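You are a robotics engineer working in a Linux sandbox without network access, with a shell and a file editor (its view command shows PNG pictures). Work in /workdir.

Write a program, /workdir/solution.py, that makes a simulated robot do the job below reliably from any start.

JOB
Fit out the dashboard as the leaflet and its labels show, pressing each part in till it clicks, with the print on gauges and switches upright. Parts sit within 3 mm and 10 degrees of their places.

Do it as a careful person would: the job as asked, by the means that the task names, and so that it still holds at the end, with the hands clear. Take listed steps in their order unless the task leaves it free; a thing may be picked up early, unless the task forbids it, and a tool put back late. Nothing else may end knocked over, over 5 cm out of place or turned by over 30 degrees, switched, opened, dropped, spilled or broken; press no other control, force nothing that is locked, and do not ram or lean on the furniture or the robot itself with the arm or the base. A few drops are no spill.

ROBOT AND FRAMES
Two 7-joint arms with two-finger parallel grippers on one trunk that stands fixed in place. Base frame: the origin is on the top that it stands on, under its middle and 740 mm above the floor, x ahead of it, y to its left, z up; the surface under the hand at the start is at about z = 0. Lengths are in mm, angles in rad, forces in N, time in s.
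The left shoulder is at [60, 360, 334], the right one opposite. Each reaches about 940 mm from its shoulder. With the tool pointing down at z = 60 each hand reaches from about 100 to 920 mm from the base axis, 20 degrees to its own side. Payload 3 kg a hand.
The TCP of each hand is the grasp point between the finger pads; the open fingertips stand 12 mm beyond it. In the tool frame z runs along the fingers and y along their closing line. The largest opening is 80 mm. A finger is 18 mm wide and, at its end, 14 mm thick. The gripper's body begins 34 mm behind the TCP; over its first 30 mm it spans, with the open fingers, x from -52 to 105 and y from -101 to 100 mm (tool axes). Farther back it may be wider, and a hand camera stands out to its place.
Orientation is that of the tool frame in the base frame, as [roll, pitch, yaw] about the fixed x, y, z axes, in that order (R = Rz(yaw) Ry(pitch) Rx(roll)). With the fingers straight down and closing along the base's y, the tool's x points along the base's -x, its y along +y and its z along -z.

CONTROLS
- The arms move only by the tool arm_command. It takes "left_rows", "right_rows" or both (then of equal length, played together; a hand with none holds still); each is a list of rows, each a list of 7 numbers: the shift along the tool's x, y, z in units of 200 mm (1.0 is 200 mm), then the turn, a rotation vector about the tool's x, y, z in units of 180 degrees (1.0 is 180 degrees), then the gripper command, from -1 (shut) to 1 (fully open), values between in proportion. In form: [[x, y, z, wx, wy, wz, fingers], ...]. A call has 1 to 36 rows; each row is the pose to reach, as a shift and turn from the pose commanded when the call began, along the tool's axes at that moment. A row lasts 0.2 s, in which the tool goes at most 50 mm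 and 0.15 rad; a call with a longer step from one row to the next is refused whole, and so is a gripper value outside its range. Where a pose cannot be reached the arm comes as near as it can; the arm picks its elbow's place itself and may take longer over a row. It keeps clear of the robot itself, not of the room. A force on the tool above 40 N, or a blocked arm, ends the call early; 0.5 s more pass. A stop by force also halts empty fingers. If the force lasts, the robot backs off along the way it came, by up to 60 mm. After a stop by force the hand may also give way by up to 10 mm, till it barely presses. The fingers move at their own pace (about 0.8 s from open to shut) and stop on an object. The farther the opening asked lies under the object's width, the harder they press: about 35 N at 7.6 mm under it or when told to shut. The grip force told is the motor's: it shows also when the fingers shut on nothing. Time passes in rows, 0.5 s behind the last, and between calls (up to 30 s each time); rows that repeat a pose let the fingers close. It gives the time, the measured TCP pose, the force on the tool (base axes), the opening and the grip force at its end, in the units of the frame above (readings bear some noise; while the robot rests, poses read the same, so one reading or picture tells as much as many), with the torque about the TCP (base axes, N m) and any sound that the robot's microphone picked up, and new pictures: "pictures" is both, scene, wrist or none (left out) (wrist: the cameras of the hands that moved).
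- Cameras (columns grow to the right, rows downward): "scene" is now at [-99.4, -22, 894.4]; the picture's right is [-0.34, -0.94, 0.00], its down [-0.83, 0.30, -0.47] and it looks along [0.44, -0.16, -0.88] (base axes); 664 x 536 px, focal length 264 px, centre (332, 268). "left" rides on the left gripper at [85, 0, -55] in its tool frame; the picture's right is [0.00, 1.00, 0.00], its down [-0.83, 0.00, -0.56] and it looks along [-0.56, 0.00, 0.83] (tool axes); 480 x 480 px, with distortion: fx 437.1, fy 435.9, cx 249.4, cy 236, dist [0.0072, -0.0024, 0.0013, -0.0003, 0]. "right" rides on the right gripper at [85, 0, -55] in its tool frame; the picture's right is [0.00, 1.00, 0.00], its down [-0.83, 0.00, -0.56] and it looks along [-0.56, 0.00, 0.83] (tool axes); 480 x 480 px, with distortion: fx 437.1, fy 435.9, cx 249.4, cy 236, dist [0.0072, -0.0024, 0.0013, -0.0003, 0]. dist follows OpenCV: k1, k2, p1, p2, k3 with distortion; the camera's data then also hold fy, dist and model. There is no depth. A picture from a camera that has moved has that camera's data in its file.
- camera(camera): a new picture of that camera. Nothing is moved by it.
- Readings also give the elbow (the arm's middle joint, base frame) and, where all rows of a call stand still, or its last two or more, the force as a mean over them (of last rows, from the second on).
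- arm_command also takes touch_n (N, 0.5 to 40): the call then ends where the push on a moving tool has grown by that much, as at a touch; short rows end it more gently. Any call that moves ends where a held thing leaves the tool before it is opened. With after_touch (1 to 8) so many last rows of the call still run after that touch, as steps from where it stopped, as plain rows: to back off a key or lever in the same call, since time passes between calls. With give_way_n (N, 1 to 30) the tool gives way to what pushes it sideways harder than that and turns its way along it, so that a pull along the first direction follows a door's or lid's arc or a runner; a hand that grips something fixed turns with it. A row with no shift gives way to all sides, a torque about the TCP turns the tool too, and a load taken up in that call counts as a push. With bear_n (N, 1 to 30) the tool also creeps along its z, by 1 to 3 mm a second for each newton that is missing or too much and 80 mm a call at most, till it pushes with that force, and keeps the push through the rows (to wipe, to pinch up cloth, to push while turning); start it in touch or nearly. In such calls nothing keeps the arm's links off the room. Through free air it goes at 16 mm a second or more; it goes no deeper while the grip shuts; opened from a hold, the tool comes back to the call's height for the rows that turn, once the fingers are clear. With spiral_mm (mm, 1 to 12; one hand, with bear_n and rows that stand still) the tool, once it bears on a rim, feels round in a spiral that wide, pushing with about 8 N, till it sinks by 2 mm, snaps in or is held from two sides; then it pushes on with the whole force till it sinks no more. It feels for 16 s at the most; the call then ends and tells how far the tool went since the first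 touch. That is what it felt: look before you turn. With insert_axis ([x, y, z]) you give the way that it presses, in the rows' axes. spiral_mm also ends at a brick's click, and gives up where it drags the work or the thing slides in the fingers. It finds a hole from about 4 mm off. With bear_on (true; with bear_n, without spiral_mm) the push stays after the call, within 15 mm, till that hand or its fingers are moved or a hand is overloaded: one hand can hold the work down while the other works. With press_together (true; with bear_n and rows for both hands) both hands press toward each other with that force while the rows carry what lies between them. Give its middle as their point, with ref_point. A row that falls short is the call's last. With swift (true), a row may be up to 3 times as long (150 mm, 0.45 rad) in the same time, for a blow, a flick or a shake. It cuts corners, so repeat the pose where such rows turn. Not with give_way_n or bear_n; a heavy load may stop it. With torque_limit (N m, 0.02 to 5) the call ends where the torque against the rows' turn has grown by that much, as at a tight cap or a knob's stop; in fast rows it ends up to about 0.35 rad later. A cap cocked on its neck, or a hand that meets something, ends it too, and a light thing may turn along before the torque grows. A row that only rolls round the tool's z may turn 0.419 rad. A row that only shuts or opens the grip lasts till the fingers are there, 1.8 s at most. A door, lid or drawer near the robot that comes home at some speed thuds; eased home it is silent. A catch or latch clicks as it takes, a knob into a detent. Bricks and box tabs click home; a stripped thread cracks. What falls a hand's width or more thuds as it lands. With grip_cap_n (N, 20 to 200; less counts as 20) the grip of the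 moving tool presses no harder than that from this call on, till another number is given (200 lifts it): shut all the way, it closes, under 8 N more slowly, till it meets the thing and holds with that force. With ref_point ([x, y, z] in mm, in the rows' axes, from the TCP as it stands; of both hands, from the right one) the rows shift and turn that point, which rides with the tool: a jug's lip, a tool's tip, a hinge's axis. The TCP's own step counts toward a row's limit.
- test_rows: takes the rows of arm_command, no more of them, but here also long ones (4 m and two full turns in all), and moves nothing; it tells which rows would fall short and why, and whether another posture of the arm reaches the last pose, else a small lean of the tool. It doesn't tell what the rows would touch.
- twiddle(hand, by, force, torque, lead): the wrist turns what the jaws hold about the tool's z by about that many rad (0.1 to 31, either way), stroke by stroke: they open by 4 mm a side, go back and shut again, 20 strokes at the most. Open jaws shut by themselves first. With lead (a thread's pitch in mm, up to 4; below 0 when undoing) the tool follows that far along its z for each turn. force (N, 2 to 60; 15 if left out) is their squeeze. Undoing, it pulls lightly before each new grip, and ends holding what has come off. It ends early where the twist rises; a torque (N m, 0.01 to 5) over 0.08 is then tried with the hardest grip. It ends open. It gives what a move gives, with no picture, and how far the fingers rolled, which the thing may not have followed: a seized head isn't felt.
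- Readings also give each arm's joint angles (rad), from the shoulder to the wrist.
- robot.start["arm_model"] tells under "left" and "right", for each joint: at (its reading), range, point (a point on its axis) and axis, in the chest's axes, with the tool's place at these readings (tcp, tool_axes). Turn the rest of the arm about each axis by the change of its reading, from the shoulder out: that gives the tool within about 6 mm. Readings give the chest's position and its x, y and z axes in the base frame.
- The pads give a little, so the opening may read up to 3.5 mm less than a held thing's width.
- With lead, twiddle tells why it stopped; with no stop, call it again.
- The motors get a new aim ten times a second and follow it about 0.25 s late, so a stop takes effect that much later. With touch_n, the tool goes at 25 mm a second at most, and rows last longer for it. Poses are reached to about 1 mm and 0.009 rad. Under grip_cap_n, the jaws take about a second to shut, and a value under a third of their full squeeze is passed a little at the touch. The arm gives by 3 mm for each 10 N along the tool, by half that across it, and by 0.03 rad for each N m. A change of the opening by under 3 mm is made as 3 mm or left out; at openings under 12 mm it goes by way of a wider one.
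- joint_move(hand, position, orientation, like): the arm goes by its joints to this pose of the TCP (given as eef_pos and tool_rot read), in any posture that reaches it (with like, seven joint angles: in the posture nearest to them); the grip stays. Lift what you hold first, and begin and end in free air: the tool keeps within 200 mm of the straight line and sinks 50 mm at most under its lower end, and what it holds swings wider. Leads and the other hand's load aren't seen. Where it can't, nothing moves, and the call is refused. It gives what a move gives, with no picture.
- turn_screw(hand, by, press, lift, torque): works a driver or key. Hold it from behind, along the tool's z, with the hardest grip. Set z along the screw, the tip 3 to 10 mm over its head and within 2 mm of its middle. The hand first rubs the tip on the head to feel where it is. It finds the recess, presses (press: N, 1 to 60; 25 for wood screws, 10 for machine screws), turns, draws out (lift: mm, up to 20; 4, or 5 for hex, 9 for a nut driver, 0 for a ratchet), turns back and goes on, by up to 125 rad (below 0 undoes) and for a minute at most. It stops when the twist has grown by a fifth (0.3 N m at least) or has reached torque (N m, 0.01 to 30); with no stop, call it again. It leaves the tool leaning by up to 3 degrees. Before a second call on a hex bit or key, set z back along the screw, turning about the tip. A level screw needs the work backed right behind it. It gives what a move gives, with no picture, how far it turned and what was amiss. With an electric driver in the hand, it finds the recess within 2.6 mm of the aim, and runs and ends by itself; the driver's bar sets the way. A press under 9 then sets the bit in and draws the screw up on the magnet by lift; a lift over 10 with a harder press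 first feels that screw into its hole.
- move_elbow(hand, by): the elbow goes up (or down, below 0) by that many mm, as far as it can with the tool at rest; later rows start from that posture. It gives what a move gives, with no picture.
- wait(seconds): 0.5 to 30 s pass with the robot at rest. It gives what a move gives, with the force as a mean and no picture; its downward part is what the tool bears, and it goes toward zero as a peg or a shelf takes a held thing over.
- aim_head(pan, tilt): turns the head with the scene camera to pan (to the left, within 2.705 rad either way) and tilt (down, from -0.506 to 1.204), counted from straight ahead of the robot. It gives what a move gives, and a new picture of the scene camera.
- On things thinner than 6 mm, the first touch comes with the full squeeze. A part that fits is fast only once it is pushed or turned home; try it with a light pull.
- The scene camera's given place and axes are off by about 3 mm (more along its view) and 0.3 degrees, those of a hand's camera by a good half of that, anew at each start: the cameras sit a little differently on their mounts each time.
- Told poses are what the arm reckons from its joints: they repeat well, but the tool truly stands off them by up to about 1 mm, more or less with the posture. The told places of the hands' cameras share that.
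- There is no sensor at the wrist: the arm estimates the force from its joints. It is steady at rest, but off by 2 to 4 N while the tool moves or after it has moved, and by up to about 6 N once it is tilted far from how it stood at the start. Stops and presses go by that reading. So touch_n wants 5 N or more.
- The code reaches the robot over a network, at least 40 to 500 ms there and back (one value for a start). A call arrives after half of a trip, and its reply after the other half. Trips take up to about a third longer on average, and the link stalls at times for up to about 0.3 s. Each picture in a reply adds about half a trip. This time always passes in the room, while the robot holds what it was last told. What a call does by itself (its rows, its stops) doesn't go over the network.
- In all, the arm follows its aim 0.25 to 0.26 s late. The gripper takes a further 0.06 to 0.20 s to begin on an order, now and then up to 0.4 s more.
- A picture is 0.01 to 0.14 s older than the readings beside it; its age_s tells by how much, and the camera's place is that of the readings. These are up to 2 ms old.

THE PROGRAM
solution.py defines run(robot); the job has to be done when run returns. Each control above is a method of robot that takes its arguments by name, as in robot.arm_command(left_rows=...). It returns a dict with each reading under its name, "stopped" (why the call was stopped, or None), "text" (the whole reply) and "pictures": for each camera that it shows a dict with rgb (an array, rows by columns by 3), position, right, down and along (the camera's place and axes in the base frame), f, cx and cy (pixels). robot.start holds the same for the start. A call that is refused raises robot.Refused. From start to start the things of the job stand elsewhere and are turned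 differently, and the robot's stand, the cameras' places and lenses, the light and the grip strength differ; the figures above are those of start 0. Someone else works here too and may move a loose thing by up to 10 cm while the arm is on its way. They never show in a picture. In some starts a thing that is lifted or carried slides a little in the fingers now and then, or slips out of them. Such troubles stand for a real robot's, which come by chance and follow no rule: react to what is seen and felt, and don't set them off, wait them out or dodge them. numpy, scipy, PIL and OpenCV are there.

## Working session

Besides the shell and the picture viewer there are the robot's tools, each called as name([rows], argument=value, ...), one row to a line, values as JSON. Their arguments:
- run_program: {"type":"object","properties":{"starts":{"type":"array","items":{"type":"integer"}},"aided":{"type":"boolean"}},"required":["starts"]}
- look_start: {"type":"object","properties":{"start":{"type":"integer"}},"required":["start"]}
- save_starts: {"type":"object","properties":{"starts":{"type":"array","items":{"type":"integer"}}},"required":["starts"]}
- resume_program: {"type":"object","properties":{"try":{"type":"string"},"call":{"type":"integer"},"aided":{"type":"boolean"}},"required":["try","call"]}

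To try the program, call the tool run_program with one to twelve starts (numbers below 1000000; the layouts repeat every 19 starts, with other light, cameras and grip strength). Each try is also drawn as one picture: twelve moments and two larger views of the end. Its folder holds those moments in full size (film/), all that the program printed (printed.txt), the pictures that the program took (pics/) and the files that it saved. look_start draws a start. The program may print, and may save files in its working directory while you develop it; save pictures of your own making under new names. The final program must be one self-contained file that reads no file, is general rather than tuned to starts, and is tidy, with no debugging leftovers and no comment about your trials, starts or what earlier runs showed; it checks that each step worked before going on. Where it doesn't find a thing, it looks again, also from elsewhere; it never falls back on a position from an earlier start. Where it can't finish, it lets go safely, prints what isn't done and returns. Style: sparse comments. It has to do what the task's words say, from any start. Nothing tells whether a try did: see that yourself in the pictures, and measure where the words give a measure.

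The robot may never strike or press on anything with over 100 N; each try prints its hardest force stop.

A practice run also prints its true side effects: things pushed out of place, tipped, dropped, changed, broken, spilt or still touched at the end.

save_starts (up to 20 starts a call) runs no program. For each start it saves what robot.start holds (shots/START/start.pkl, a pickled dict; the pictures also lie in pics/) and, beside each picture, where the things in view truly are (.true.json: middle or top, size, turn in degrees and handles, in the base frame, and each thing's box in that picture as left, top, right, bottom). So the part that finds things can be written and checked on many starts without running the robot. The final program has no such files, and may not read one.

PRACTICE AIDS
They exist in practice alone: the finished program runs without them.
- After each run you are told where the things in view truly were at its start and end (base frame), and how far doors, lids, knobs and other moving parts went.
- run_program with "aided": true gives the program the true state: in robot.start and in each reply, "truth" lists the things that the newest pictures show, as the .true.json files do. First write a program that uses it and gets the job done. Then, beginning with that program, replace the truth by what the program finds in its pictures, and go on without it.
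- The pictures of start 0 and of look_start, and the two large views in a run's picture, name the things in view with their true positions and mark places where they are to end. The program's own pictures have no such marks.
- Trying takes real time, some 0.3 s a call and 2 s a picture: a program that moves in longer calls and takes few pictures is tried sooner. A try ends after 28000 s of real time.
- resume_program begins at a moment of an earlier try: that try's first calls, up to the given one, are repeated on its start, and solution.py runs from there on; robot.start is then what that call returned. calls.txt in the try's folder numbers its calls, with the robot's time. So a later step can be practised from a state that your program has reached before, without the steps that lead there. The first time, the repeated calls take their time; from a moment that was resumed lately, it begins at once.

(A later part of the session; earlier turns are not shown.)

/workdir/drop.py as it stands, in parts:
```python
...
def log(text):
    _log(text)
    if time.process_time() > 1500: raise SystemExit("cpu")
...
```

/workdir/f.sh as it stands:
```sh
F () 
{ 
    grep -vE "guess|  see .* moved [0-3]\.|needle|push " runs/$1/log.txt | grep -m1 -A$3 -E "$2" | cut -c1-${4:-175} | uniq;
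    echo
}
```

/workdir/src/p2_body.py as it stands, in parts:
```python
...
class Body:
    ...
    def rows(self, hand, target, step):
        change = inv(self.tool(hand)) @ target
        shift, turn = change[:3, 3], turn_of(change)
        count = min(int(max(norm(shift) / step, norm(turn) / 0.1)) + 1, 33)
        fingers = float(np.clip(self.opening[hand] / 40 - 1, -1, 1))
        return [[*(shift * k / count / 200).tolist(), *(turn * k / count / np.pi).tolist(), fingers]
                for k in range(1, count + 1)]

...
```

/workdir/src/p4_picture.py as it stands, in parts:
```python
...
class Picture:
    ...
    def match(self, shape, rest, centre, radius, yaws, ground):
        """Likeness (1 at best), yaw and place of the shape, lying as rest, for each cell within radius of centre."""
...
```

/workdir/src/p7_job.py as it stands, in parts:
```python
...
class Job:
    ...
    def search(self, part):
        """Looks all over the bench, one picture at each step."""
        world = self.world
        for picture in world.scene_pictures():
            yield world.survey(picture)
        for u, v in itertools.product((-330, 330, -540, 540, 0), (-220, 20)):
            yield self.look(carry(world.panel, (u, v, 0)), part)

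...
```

```bash
cd /workdir; python t27.py 9 102.5 -247.2 -68.3 2>&1 | cut -c1-180; grep -h -E "^PUMP" runs/*_start9/log.txt runs/*_start47/log.txt | cut -c1-140; ls shots
```

```text
left      0     15     30     45     60     75     90    105    120    135    150    165    180    195    210    225    240    255    270    285    300    315    330    345
 -33       .      .      .      .      .      .      .      .      .      .      .      .      .      .      .      .      .      .      .  0/-15-  0/-5-  0/ 3-  0/-2-  0/-11-
  56       .      .      .      .      .      .  0/-23-  3/-15+  3/-6+  3/ 3+  3/-2+      .      .      .      .      .      .      .      .      .      .      .      .      .
  64       .      .      .      .      .      .  4/-23+ 15/-15+ 17/-6+ 18/ 3+      .      .      .      .      .      .      .      .      .      .      .      .      .      .
right      0     15     30     45     60     75     90    105    120    135    150    165    180    195    210    225    240    255    270    285    300    315    330    345
  56       .      .      .      .      .      .  0/-23+  4/-15+  4/-6+  4/ 3+  4/-2+  4/-12+      .      .      .      .      .      .      .      .      .      .      .      .
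  64       .      .      .      .      .      .  5/-23+ 16/-15+ 18/-6+ 19/ 3+ 18/-2+      .      .      .      .      .      .      .      .      .      .      .      .      .
PUMP switch: t 316 left cost 26.4 head 360 lean -33 skew [0.0, 0.0, -0.42] RELAY
PUMP switch: t 354 call 201 RELAY left cost 26.3 width 42/63 lean -33 twist -0.42 shift 6
PUMP switch: t 369 call 205 RELAY left cost 30.4 width 42/63 lean -33 twist -0.42 shift 14
PUMP switch: t 415 call 226 right cost 3.2 width 22/38 lean 12
0
1
10
11
12
13
14
15
16
17
18
19
2
20
21
22
23
24
25
26
27
28
29
3
30
31
32
33
34
35
36
37
4
5
6
7
8
9
```

View /workdir/shots/9/pics/000_scene.png

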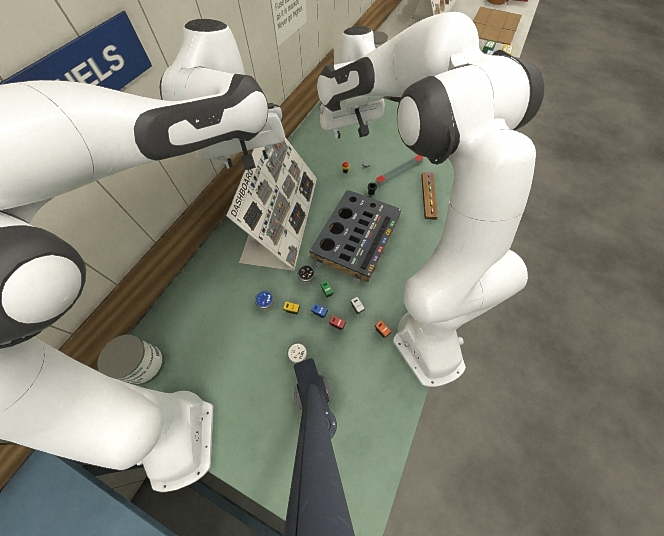

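```bash
cd /workdir; for d in runs/0*_start*; do if ! grep -q "COUNT, WHERE" $d/solution.py 2>/dev/null; then grep -H -E "SLIP|SLID" $d/log.txt 2>/dev/null | cut -c1-190; fi; done | sed 's/log.txt://' | head -50; . f.sh; grep -n -B3 -A14 "grip 44.5" runs/031_start65/log.txt | cut -c1-170
```

```text
runs/022_start38/SLIP VOLTS gauge at [365.2 -51.   78.  -33.2] call 36 from [   0.    0.   38. -120.]
runs/022_start39/  hand 0.43 [0.9 0.2 1.8] [ 0.2  0.4 -0.1] slid 0.72 [-1.6 -0.2  4.3] [ 1.5 -0.9 -0.3] width 40.7 SLID
runs/022_start39/SLIP fuse cover at [ 711.7 -557.    78.2  -61.8] call 345 from [42. -0. 24. -0.]
runs/022_start44/  hand 0.62 [0.1 0.8 0.1] [ 0.2  0.1 -0.1] slid 0.78 [0.  0.5 0.1] [ 0.6  0.7 -0.6] width 4.6 SLID
runs/022_start44/  hand 0.54 [-0.1  0.9  0.3] [ 0.1  0.  -0.2] slid 0.69 [-0.5  1.1  0.7] [ 0.5 -0.3 -0.9] width 4.1 SLID
runs/022_start48/  hand 0.23 [-0.5  0.1 -0.2] [-0.   0.2 -0. ] slid 0.60 [0.7 0.2 5.8] [-0.  -7.6 -0. ] width 29.5 SLID
runs/022_start51/  hand 0.21 [ 0.   0.3 -0.2] [-0.   0.   0.1] slid 0.51 [ 1.1 -0.3 -6.7] [ 0.6 10.4 -0.5] width 23.6 SLID
runs/022_start56/SLIP FUEL gauge at [183.7  59.8  78.9 -28. ] call 19 from [  0.   0.  38. -60.]
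runs/022_start56/  hand 0.54 [0.4 0.  2.1] [-0.4 -0.2  0.3] slid 0.70 [-0.8 -0.2  3.2] [-1.   0.3  0.7] width 41.0 SLID
runs/022_start56/  hand 0.66 [-0.4  0.2  0.4] [-0.   0.1  0. ] slid 0.85 [0.8 0.2 1.9] [-0.1 -8.1 -0. ] width 21.6 SLID
runs/022_start56/  hand 0.57 [0.5 0.8 0.7] [ 0.5  0.1 -0.2] slid 0.75 [0.9 1.  0.7] [ 1.3 -0.4 -0.8] width 40.7 SLID
runs/022_start56/  hand 0.39 [-0.2  0.9  0.1] [ 0.1  0.1 -0. ] slid 0.66 [4.4 0.5 1. ] [  0.1 -15.   -0. ] width 29.2 SLID
runs/022_start56/  hand 0.57 [ 0.7 -0.2  0. ] [-0.  -0.6 -0. ] slid 0.76 [-0.2 -0.2  0.6] [-0. -3. -0.] width 30.2 SLID
runs/025_start47/  hand 0.45 [ 1.3 -0.4  0.9] [ 0.1  0.4 -0.1] slid 0.73 [-1.1 -0.4  2.5] [ 0.3  8.3 -0.1] width 40.9 SLID
runs/025_start47/  hand 0.63 [1.  0.2 0.2] [-0.   0.2  0. ] slid 0.78 [ 2.4  0.1 -0.3] [ 0.1 -1.9  0.1] width 4.6 SLID
runs/025_start47/  hand 0.54 [-0.4  0.4 -0.5] [-0.2 -0.1 -0. ] slid 0.70 [ 1.   0.3 -1.8] [-1.  -2.1 -0.2] width 4.3 SLID
runs/025_start50/  hand 0.67 [-0.  -0.4 -0.6] [0.1 0.4 0.1] slid 0.89 [ 2.  -0.8 -2.7] [-0.7  1.5  0.7] width 4.5 SLID
runs/025_start53/SLIP VOLTS gauge at [339.2 -52.   77.5 -55.2] call 39
runs/025_start55/  hand 0.29 [-0.4  0.5 -0.8] [ 0.1 -0.  -0.1] slid 0.47 [-0.4  1.6 -1.2] [ 1.6  0.  -1.2] width 43.7 SLID
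runs/025_start56/  hand 0.54 [0.9 0.  0.3] [-0.1  0.2 -0. ] slid 0.69 [ 2.1  0.1 -0.3] [-0.2 -0.7 -0.1] width 4.3 SLID
runs/028_start12/SLIP FUEL gauge at [ 820.7  418.    78.8 -123.9] call 17
runs/028_start12/SLIP ANCHOR switch at [ 366.3  470.5   76.9 -129.6] call 133
runs/028_start12/  hand 0.58 [-1.1 -0.3 -1.1] [ 0.   0.2 -0. ] slid 0.87 [-0.3 -0.5 -0.8] [-0.1  4.7 -0. ] width 46.6 SLID
runs/028_start12/SLIP HORN switch at [ 426.3  548.2   76.9 -127. ] call 243
runs/028_start12/SLIP DECK switch at [ 571.4  517.8   76.4 -150.2] call 277
runs/028_start12/SLIP 5 A fuse at [ 124.3  169.8   87.8 -119.9] call 351
runs/028_start12/SLIP 10 A fuse at [ 164.3  234.8   87.5 -111.1] call 462
runs/028_start12/SLIP 15 A fuse at [ 110.   104.1   88.8 -111.9] call 708
runs/028_start12/SLIP power outlet at [ 326.    15.2   76.6 -135.3] call 841
runs/028_start12/SLIP stop button at [ 278.5 -114.    77.5 -135.9] call 902
runs/028_start12/SLIP outlet cap at [ 248.3  -38.6   79.7 -135. ] call 943
runs/028_start5/SLIP FUEL gauge at [167.   59.7  80.9 -53. ] call 18
runs/028_start5/SLIP VOLTS gauge at [391.2 -54.6  77.  -22.1] call 58
runs/028_start5/SLIP TRIM gauge at [325.5  68.9  78.5 -47.9] call 95
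runs/028_start5/SLIP ANCHOR switch at [ 247.6 -175.7   77.9  -44.9] call 156
runs/028_start5/  hand 0.76 [-1.2 -0.6 -0.4] [ 0.2  0.  -0.2] slid 0.92 [-0.1 -0.4 -0.9] [0.5 4.8 0.4] width 46.6 SLID
runs/028_start5/SLIP ANCHOR switch at [ 403.  -252.8  112.7  -40.3] call 207
runs/028_start5/SLIP HORN switch at [ 176.2 -176.1   81.2  -40.6] call 438
runs/028_start5/  hand 0.64 [-0.2  0.   1. ] [ 0.1 -0.3 -0.1] slid 0.88 [-0.3  0.   0.7] [ 0.3 -4.  -0.1] width 46.2 SLID
runs/028_start5/SLIP PUMP switch at [ 210.4 -103.2   77.6  -57.6] call 597
runs/028_start5/SLIP PUMP switch at [ 495.9 -360.2   54.3  -44.7] call 645
runs/028_start5/SLIP 5 A fuse at [ 621.5 -554.    89.   -43.9] call 707
runs/028_start5/SLIP 15 A fuse at [ 683.8 -607.5   89.8  -51.3] call 877
runs/028_start5/SLIP 20 A fuse at [ 609.3 -518.    88.4  -52.2] call 916
runs/028_start5/SLIP 30 A fuse at [ 657.  -575.1   88.1  -50.9] call 1024
runs/028_start5/SLIP outlet cap at [ 771.  -480.    79.5  -45.8] call 1116
runs/028_start5/  hand 0.41 [-0.8 -0.3 -1.1] [-0. -0.  0.] slid 0.67 [ 3.9 -1.2 -5.9] [-0.8 -0.2  0.1] width 30.3 SLID
100-  push 26 22.3 off [ 1.  -0.5] clicks 1
101-BILGE switch: t 316 call 161 left cost 1.6 width 42/58 lean -0
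102-  see BILGE switch merit 1.33 at [290.6 -21.8  -1.1 -44.5] moved 0.7
103:  grip 44.5 of 42.0 off [-0.3  0.2 -0.4] 
104-  hand 0.11 [ 0.4 -0.2 -0.2] [-0.   0.5  0. ] slid 0.28 [ 3.1 -0.  -6.1] [ 0.3  5.8 -0.1] width 44.5 SLID
105-  hole 0.87 [-2.2 -1.  -1. ] aim [ 0.1 -0.2  3.1] in 4.5 of 22.0 clicks 0
106-  push 15 4.6 off [ 0.9 -0.2] clicks 0
107-  push 26 5.0 off [ 1.9 -0.2] clicks 0
108-  press BILGE switch 20 {}: top [ 0.6 -0.8 17.6] clicks False
109-  press BILGE switch 30 {}: top [ 0.6 -0.8 17.6] clicks False
110-  press BILGE switch 30 {'spiral_mm': 2}: top [ 0.9 -1.3 17.7] clicks False
111-TROUBLE the BILGE switch did not click (call 187)
112-    guess BILGE switch like 0.58 found 0.47 at [ 658.2 -161.7   34.   101.7] down [ 0.  -0.1  1. ]
113-    guess BILGE switch like 0.87 found 0.51 at [ 414.3 -267.7   45.1  -31.4] down [ 0.  0. -1.]
114-    guess BILGE switch like 0.90 found 0.77 at [ 412.5 -281.2   31.5  -41.6] down [ 0.   0.4 -0.9]
115-    guess BILGE switch like 0.88 found 0.48 at [ 413.6 -267.7   45.1  -31.3] down [ 0.  0. -1.]
116-    guess BILGE switch like 0.84 found 0.55 at [ 416.5 -276.9   31.1  140.5] down [ 0.  -0.2 -1. ]
117-    guess BILGE switch like 0.58 found 0.41 at [ 640.5 -166.9   15.5  -59.1] down [ 0.1  0.9 -0.3]
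```

```bash
cd /workdir; cat drop.py; grep -h -E "SLID" runs/03*/log.txt runs/02[6-9]*/log.txt | cut -c1-170; ls runs | tr '\n' ' '
```

```text
def _rnd(job):
    if not hasattr(job, "rnd"):
        job.rnd = np.random.default_rng(int(job.body.robot.start["pictures"]["scene"]["rgb"].sum()) % 9973)
        w = np.array([WEIGHT(p) for p in job.world.parts], float)
        job.drops = {job.world.parts[k].name: job.rnd.choice(3, p=WHERE) for k in job.rnd.choice(len(w), COUNT, False, w / w.sum())}
        log(f"drops {job.drops}")
    return job.rnd
def _drop(self, part, where):
    rnd = _rnd(self)
    if self.drops.get(part.name) != where: return
    del self.drops[part.name]
    T = self.body.tool(self.hand)
    shift = np.append(rnd.normal(0, 35, 2), 12) if where == 1 else np.append(rnd.normal(0, 2, 2), -20) if where == 2 else np.zeros(3)
    k = 0.3 if where == 2 else 1
    self.body.slide(self.hand, flat(*shift) @ T @ pose(turn=(rnd.normal(0, .06 * k), rnd.normal(0, .15 * k), 0)))
    log(f"DROP {part.name} {where}")
    self.body.load[self.hand] = []
    self.body.grip(self.hand, self.body.width(self.hand) + 8)
    raise Slip()
_take, _enter, _measure, _picture, _log = Job.take, Job.enter, World.measure, World.picture, log
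def take(self, part, way):
    _take(self, part, way); _drop(self, part, 0)
def enter(self, part, way, rim):
    if self.drops.get(part.name):
        self.body.approach(self.hand, way.postures); _drop(self, part, self.drops[part.name])
    return _enter(self, part, way, rim)
_TRUTH = []
def picture(self, camera, data=None):
    if data is None:
        self.body.calls = getattr(self.body, "calls", 0) + 1
        reply = self.body.robot.camera(camera=camera); data = reply["pictures"][camera]; _TRUTH[:] = reply.get("truth", [])
    return _picture(self, camera, data)
def measure(self, picture, part, centre, radius, fallen=False):
    t = time.process_time(); ok = _measure(self, picture, part, centre, radius, fallen)
    if fallen:
        word = part.name.split()[-1]
        at = carry(part.pose, part.shape.middle) if ok else part.last[:3, 3]
        near = sorted((x for x in _TRUTH if x["name"].split()[-1] == word), key=lambda x: norm((np.array(x["centre"]) - at)[:2]))
        log(f"  fallen {part.name} {ok} middle {at.round(0)} true {[np.round(x['centre']).tolist() for x in near[:2]]} cpu {time.process_time() - t:.0f}")
        if not ok: keep("none", part.name, picture, part.last, 0)
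    return ok
def log(text):
    _log(text)
    if time.process_time() > 1500: raise SystemExit("cpu")
Job.take, Job.enter, World.measure, World.picture = take, enter, measure, picture
  hand 0.21 [0.8 0.7 1.3] [-0.1 -0.2  0.1] slid 0.80 [-0.3  0.9  6.5] [ 0.1  3.7 -0.2] width 21.1 SLID
  hand 0.55 [-0.5  0.4 -0.6] [ 0.1 -0.6 -0.1] slid 0.72 [ 0.4  0.4 -1. ] [-0.2 -3.1 -0.5] width 4.6 SLID
  hand 0.30 [1.4 0.8 1.3] [-0.2 -0.1  0.1] slid 0.70 [-0.6  0.   6.9] [-1.   1.9  0.5] width 21.2 SLID
  hand 0.44 [1.4 0.3 2.5] [-0.3  0.8  0.2] slid 0.77 [-0.6 -0.2  4.3] [-1.1  2.3  0.7] width 40.9 SLID
  hand 0.66 [-1.1  0.1 -0.9] [ 0.3 -2.1 -0.2] slid 0.88 [ 0.2 -0.5  4.8] [ 0.6 11.4 -0.7] width 24.3 SLID
  hand 0.55 [0.4 1.3 0.2] [ 0.2  0.2 -0.1] slid 0.86 [ 7.6  1.4 -2.8] [ 0.4 -6.9 -0.3] width 4.6 SLID
  hand 0.53 [-0.2  1.3  0.3] [ 0.2  0.  -0.2] slid 0.70 [-0.9  1.5  0.8] [ 0.9 -0.1 -0.7] width 4.2 SLID
  hand 0.59 [-0.2 -0.1 -0.3] [-0.2 -0.  -0. ] slid 0.77 [ 0.4 -0.2 -0.7] [-0.8 -1.5 -0.1] width 4.0 SLID
  hand 0.11 [ 0.4 -0.2 -0.2] [-0.   0.5  0. ] slid 0.28 [ 3.1 -0.  -6.1] [ 0.3  5.8 -0.1] width 44.5 SLID
  hand 0.52 [ 0.1  0.8 -1.8] [-0.3  0.1  0.2] slid 0.85 [-1.   0.9  1.1] [-0.1 11.2  0.2] width 46.5 SLID
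  hand 0.62 [0.4 1.1 0.7] [ 0.1  0.1 -0.1] slid 0.78 [0.7 0.3 0.8] [ 0.2 -1.2  0.1] width 4.2 SLID
  hand 0.58 [ 0.9 -0.4  0.3] [0.1 0.  0. ] slid 0.75 [ 1.9 -0.4 -0.1] [ 0.1 -1.5  0.1] width 4.5 SLID
  hand 0.56 [0.  0.1 0.6] [-0.  -0.5 -0. ] slid 0.79 [ 1.7  0.4 -2.3] [ 0.2 -4.6 -0.2] width 24.3 SLID
  hand 0.58 [-1.1 -0.3 -1.1] [ 0.   0.2 -0. ] slid 0.87 [-0.3 -0.5 -0.8] [-0.1  4.7 -0. ] width 46.6 SLID
  hand 0.76 [-1.2 -0.6 -0.4] [ 0.2  0.  -0.2] slid 0.92 [-0.1 -0.4 -0.9] [0.5 4.8 0.4] width 46.6 SLID
  hand 0.64 [-0.2  0.   1. ] [ 0.1 -0.3 -0.1] slid 0.88 [-0.3  0.   0.7] [ 0.3 -4.  -0.1] width 46.2 SLID
  hand 0.41 [-0.8 -0.3 -1.1] [-0. -0.  0.] slid 0.67 [ 3.9 -1.2 -5.9] [-0.8 -0.2  0.1] width 30.3 SLID
002_start1 003_start0 004_start0 005_start0 006_start0 007_start0 008_start0 009_start0 011_start30 011_start4 011_start7 012_start7 013_start0 014_start0 015_start1 015_start2 015_start3 015_start5 016_start5 017_start5 018_start2 019_start12 019_start9 020_start9 021_start9 022_start38 022_start39 022_start42 022_start44 022_start47 022_start48 022_start50 022_start51 022_start53 022_start54 022_start55 022_start56 023_start38 024_start38 025_start47 025_start50 025_start51 025_start53 025_start55 025_start56 026_start50 027_start50 028_start12 028_start5 029_start12 030_start12 031_start57 031_start58 031_start59 031_start60 031_start61 031_start62 031_start63 031_start64 031_start65 031_start66 031_start67 031_start69 
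```

```bash
cd /workdir; ls runs/031_start65 runs/031_start65/pics | head -30; sed -n 158,176p runs/031_start65/calls.txt | cut -c1-200; grep -h "grip .* of 42" runs/02[2-9]*/log.txt runs/031*/log.txt | awk '{printf "%.0f\n",$2}' | sort -n | uniq -c;  grep -h "grip .* of 22.3" runs/02[2-9]*/log.txt runs/031*/log.txt | awk '{printf "%.0f\n",$2}' | sort -n | uniq -c
```

```text
runs/031_start65:
calls.txt
film
film.png
kept.pkl
log.txt
pics
printed.txt
solution.py

runs/031_start65/pics:
000_left.json
000_left.png
000_right.json
000_right.png
000_scene.json
000_scene.png
001_scene.json
001_scene.png
006_right.json
006_right.png
010_right.json
010_right.png
017_left.json
017_left.png
028_left.json
028_left.png
045_left.json
045_left.png
050_right.json
158 312.4 s arm_command
159 314.1 s arm_command
160 315.3 s arm_command
161 316.1 s arm_command
162 318.6 s joint_move
163 318.7 s camera
164 319.6 s test_rows
165 321.4 s arm_command
166 323.2 s arm_command
167 324.9 s arm_command
168 326.1 s arm_command
169 327.3 s arm_command
170 330.0 s joint_move
171 330.1 s camera
172 332.7 s arm_command
173 334.2 s arm_command
174 336.7 s arm_command
175 337.9 s arm_command
176 339.1 s arm_command
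      6 0
    119 41
      2 43
      7 44
     24 46
      3 0
     29 21
     35 22
      9 24
```

```bash
cd /workdir; ls runs/031_start65/pics | grep -E "^1[5-9].*png"; grep -E -A2 "grip 4[34]\.. of 42" runs/02[2-9]*/log.txt runs/031*/log.txt | sed 's/log.txt//' | cut -c1-170; python - <<'E'
import cv2,glob,numpy as np
fs=[glob.glob(f'/workdir/runs/031_start65/pics/{n}_*.png')[0] for n in (163,171)]
cv2.imwrite('/workdir/v/a.png',np.hstack([cv2.resize(cv2.imread(f)[100:480,50:430],None,fx=1.7,fy=1.7,interpolation=cv2.INTER_CUBIC) for f in fs]))
E
```

```text
160_left.png
172_left.png
182_left.png
193_left.png
runs/022_start39/:  grip 43.5 of 42 off [-0.3 -0.4 -0.3] 
runs/022_start39/-  hand 0.73 [ 0.6 -0.2  0.8] [ 0.5 -0.4 -0.2] slid 0.77 [ 0.7 -0.1  0.8] [ 0.9 -0.6 -0.2] width 40.9
runs/022_start39/-  hole 0.89 [-0.1  1.1 -0.2] aim [0.2 0.1 3.3] in 12.6 of 22.0 clicks 0
--
runs/022_start44/:  grip 43.8 of 42 off [0.4 0.6 0.1] 
runs/022_start44/-  hand 0.56 [ 0.2 -0.9  0.4] [-0.4 -0.2  0.3] slid 0.67 [ 0.3 -1.2  0.2] [-1.1 -0.2  0.5] width 43.8
runs/022_start44/-  hole 0.79 [-1.4 -0.1 -0.1] aim [ 0.6 -0.1  3. ] in 1.5 of 22.0 clicks 0
--
runs/022_start53/:  grip 43.3 of 42 off [ 0.3  0.4 -0.2] 
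runs/022_start53/-  hand 0.74 [-0.1 -0.4  0.1] [ 0.3 -0.3 -0.2] slid 0.77 [-0.2 -0.3  0.1] [ 0.6 -0.3 -0.3] width 41.0
runs/022_start53/-  hole 0.87 [ 1.2  0.8 -0.3] aim [ 0.  -0.1  3.4] in 20.5 of 22.0 clicks 0
--
runs/022_start56/:  grip 43.9 of 42 off [-0.5 -0.4  1. ] 
runs/022_start56/-  hand 0.57 [0.5 0.8 0.7] [ 0.5  0.1 -0.2] slid 0.75 [0.9 1.  0.7] [ 1.3 -0.4 -0.8] width 40.7 SLID
runs/022_start56/-  hole 0.83 [ 1.4 -1.4 -0.2] aim [ 0.3 -0.1  2.3] in 7.6 of 22.0 clicks 0
--
runs/025_start55/:  grip 43.7 of 42.0 off [ 0.3  0.  -0.6] 
runs/025_start55/-  hand 0.29 [-0.4  0.5 -0.8] [ 0.1 -0.  -0.1] slid 0.47 [-0.4  1.6 -1.2] [ 1.6  0.  -1.2] width 43.7 SLID
runs/025_start55/-  hole 0.83 [-0.4 -0.5  0.1] aim [-0.5 -0.3  3.4] in 1.2 of 22.0 clicks 0
--
runs/031_start61/:  grip 43.4 of 42.0 off [ 0.2  0.3 -0.3] 
runs/031_start61/-  hand 0.48 [-0.4  0.9 -0.4] [ 0.2 -0.3 -0.2] slid 0.61 [ 0.3  1.6 -0.8] [ 1.  -1.3 -0.8] width 43.4
runs/031_start61/-  hole 0.86 [1.4 0.4 0.3] aim [-0.3 -0.   3. ] in 1.4 of 22.0 clicks 0
--
runs/031_start64/:  grip 43.7 of 42.0 off [ 0.4 -0.2 -0.3] 
runs/031_start64/-  hand 0.37 [-0.4  0.3 -1. ] [ 0.1  0.  -0.1] slid 0.37 [-1.8  0.9 -1.3] [ 1.   2.5 -0.6] width 43.7
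runs/031_start64/-  hole 0.82 [-0.4 -0.2  0.2] aim [-0.5  0.1  2.9] in 7.0 of 22.0 clicks 0
--
runs/031_start65/:  grip 44.5 of 42.0 off [-0.3  0.2 -0.4] 
runs/031_start65/-  hand 0.11 [ 0.4 -0.2 -0.2] [-0.   0.5  0. ] slid 0.28 [ 3.1 -0.  -6.1] [ 0.3  5.8 -0.1] width 44.5 SLID
runs/031_start65/-  hole 0.87 [-2.2 -1.  -1. ] aim [ 0.1 -0.2  3.1] in 4.5 of 22.0 clicks 0
--
runs/031_start67/:  grip 43.5 of 42.0 off [ 0.4 -0.3 -0.1] 
runs/031_start67/-    ! arm_command stopped in row 3 (left hand): the held thing left the tool; the commanded pose is now the measured one
runs/031_start67/-SLIP DECK switch at [ 306.2 -129.7   76.9  -88.5] call 235Traceback (most recent call last):
  File "<stdin>", line 2, in <module>
IndexError: list index out of range
```

View /workdir/v/a.png

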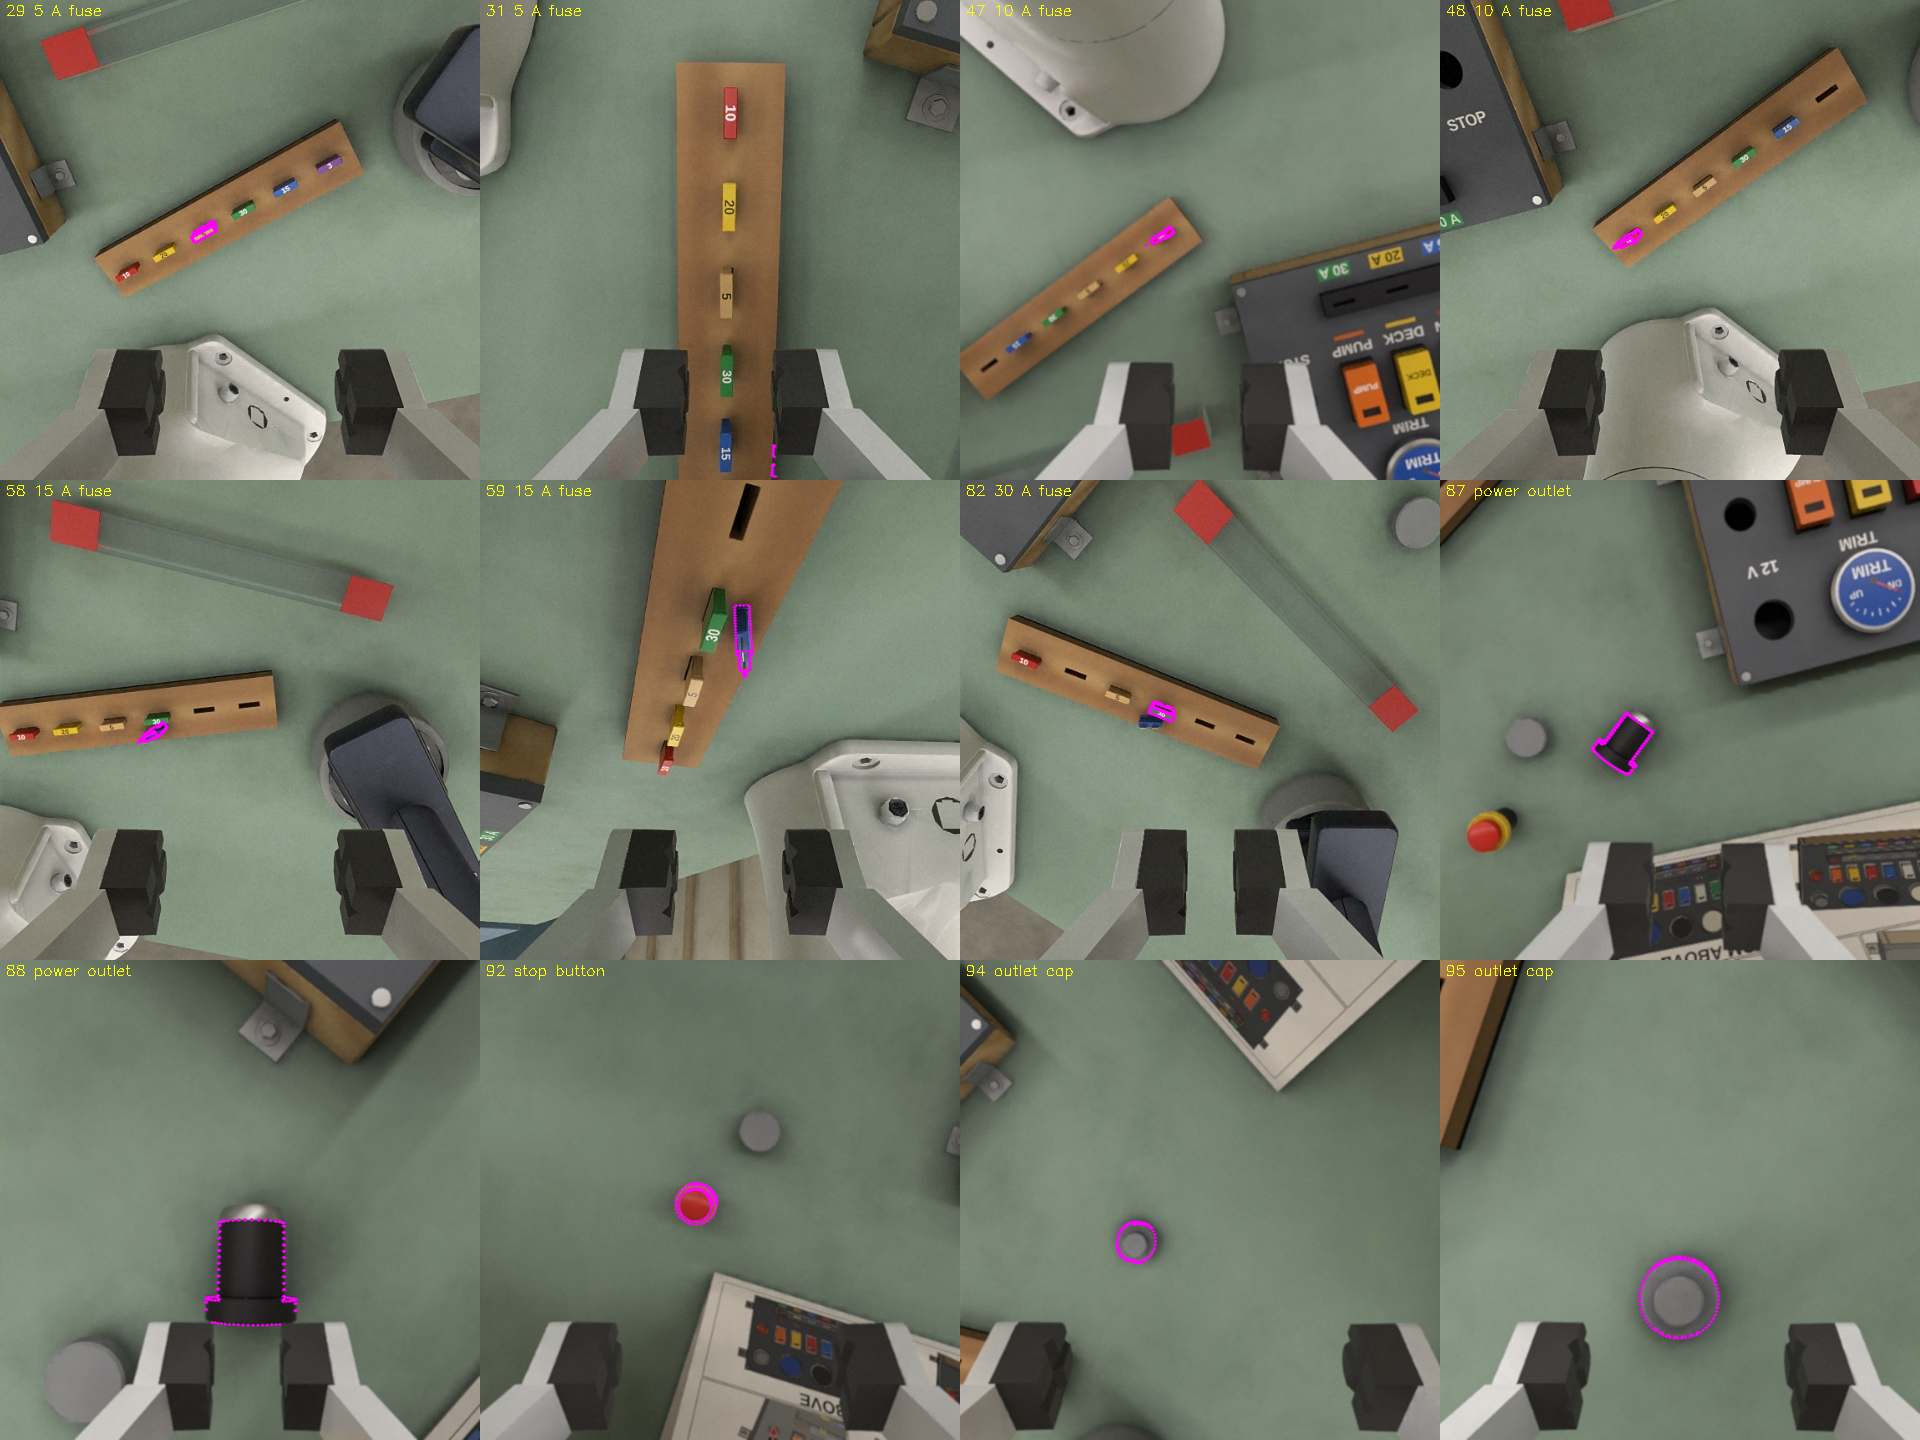

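```bash
cd /workdir; for r in 022 025 031; do echo $r; grep -h "grip .* of 42" runs/$r*/log.txt | awk '{printf "%.0f\n",$2}' | sort -n | uniq -c | tr '\n' ';'; done; echo; grep -h -B1 -A2 "grip .* of 42" runs/025*/log.txt runs/031*/log.txt | grep -v "^--" | python -c "
import sys,re
L=sys.stdin.read().splitlines(); rows=[]
for i,l in enumerate(L):
    m=re.match(r'  grip (\S+) of 42\S* off \[(.*?)\]',l)
    s=re.search(r'at \[(.*?)\]',L[i-1]); h=re.search(r'in (\S+) of',L[i+2]) if i+2<len(L) else None
    if m and s and h: rows.append((round(float(s.group(1).split()[2])+float(m.group(2).split()[2]),1),float(m.group(1)),float(h.group(1))))
rows.sort(); print(' '.join('%.1f:%.0f/%.0f'%r for r in rows))
"; python - <<'E'
import cv2,glob,numpy as np
fs=[glob.glob(f'/workdir/runs/031_start65/pics/{n}_*.png')[0] for n in (160,172)]
cv2.imwrite('/workdir/v/a.png',np.hstack([cv2.resize(cv2.imread(f)[100:480,50:430],None,fx=1.3,fy=1.3,interpolation=cv2.INTER_CUBIC) for f in fs]))
E
```

```text
022
      2 0;     33 41;      1 43;      3 44;     19 46;025
     17 41;      1 44;      3 46;031
      4 0;     54 41;      1 43;      3 44;      2 46;
-1.9:41/21 -1.8:41/21 -1.8:41/2 -1.7:41/2 -1.6:41/21 -1.6:41/20 -1.6:44/1 -1.5:41/1 -1.5:44/4 -1.4:41/21 -1.4:44/7 -1.3:41/2 -1.3:41/21 -1.3:41/21 -1.3:41/21 -1.2:41/21 -1.1:41/21 -1.1:41/21 -1.0:41/0 -1.0:41/21 -1.0:41/21 -1.0:41/21 -1.0:41/22 -0.9:41/21 -0.9:46/22 -0.9:46/17 -0.8:41/21 -0.8:41/21 -0.8:41/2 -0.8:41/21 -0.8:41/21 -0.8:41/20 -0.7:41/21 -0.7:41/21 -0.7:41/1 -0.7:41/21 -0.6:41/6 -0.6:41/21 -0.5:41/21 -0.5:41/21 -0.5:41/21 -0.5:41/2 -0.5:41/21 -0.4:41/21 -0.4:41/21 -0.2:41/21 -0.2:41/21 -0.2:41/21 -0.2:41/20 -0.2:41/21 -0.1:41/3 -0.1:41/21 0.3:41/20 0.5:41/21 0.7:41/21
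```

View /workdir/v/a.png

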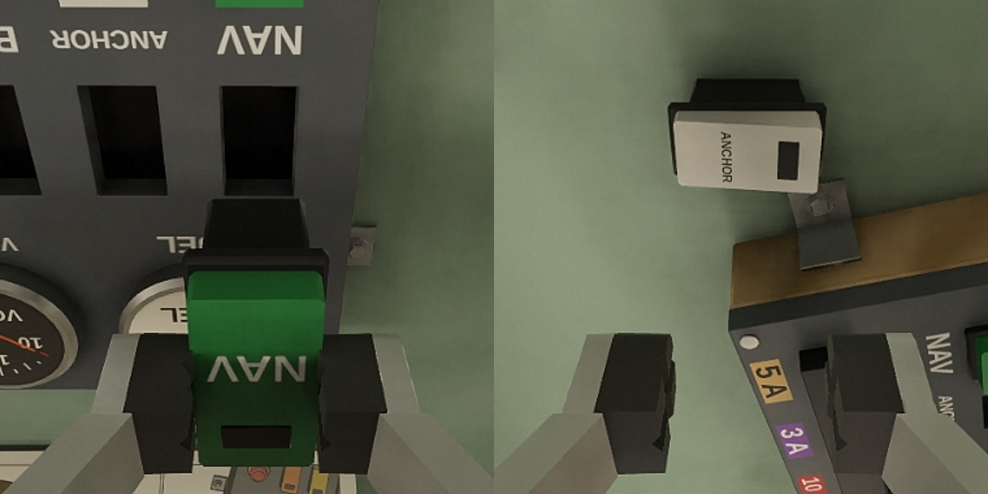

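```bash
cd /workdir; cat > t28.py <<'E'
import re,glob,sys,numpy as np,collections
D=collections.defaultdict(list)
for f in sorted(sum((glob.glob(f'/workdir/runs/{r}_*/log.txt') for r in sys.argv[1:]),[])):
    name=None; L=open(f).read().splitlines()
    for i,l in enumerate(L):
        m=re.match(r'(\S.*?): t \d+',l)
        if m: name=m.group(1).split()[-1]; relay='RELAY' in l
        m=re.match(r'  hand (\S+) .*slid (\S+)',l)
        if m and not relay:
            h=[re.search(r'in (\S+) of',x) for x in L[i+1:i+3]]; h=[float(x.group(1)) for x in h if x]
            if h: D[name].append((max(float(m.group(1)),float(m.group(2))),h[0]))
for k,v in D.items():
    v.sort(); a=np.array(v); print(k,len(v),'first-go in: %.2f'%(a[:,1]>2.5).mean(),'pct',np.percentile(a[:,0],[10,50,90]).round(2),' '.join('%.2f/%.0f'%x for x in v[:7]))
E
python t28.py 025 031; ls runs/031_start65/pics | grep -E "^(19|2[0-3]).*png" | tr '\n' ' '
```

```text
gauge 53 first-go in: 0.79 pct [0.69 0.83 0.89] 0.50/2 0.60/24 0.61/24 0.67/23 0.67/23 0.69/24 0.71/24
switch 108 first-go in: 0.81 pct [0.65 0.73 0.78] 0.28/4 0.37/7 0.47/1 0.51/14 0.60/21 0.61/1 0.62/17
fuse 112 first-go in: 0.00 pct [0.63 0.79 0.88] 0.00/-0 0.00/0 0.45/1 0.46/-2 0.49/-0 0.56/0 0.60/-0
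cover 16 first-go in: 0.69 pct [0.84 0.86 0.89] 0.82/-1 0.84/-2 0.84/-1 0.84/6 0.84/6 0.85/6 0.86/-1
outlet 18 first-go in: 1.00 pct [0.7  0.74 0.83] 0.68/29 0.69/29 0.70/29 0.70/29 0.71/6 0.72/27 0.73/6
button 18 first-go in: 0.22 pct [0.7  0.73 0.79] 0.65/9 0.70/1 0.70/1 0.71/1 0.71/2 0.71/2 0.72/22
cap 18 first-go in: 0.89 pct [0.57 0.71 0.88] 0.51/4 0.55/5 0.58/4 0.58/5 0.61/1 0.64/2 0.67/5
193_left.png 202_left.png 223_left.png 228_right.png 230_right.png 233_left.png 238_right.png 
```

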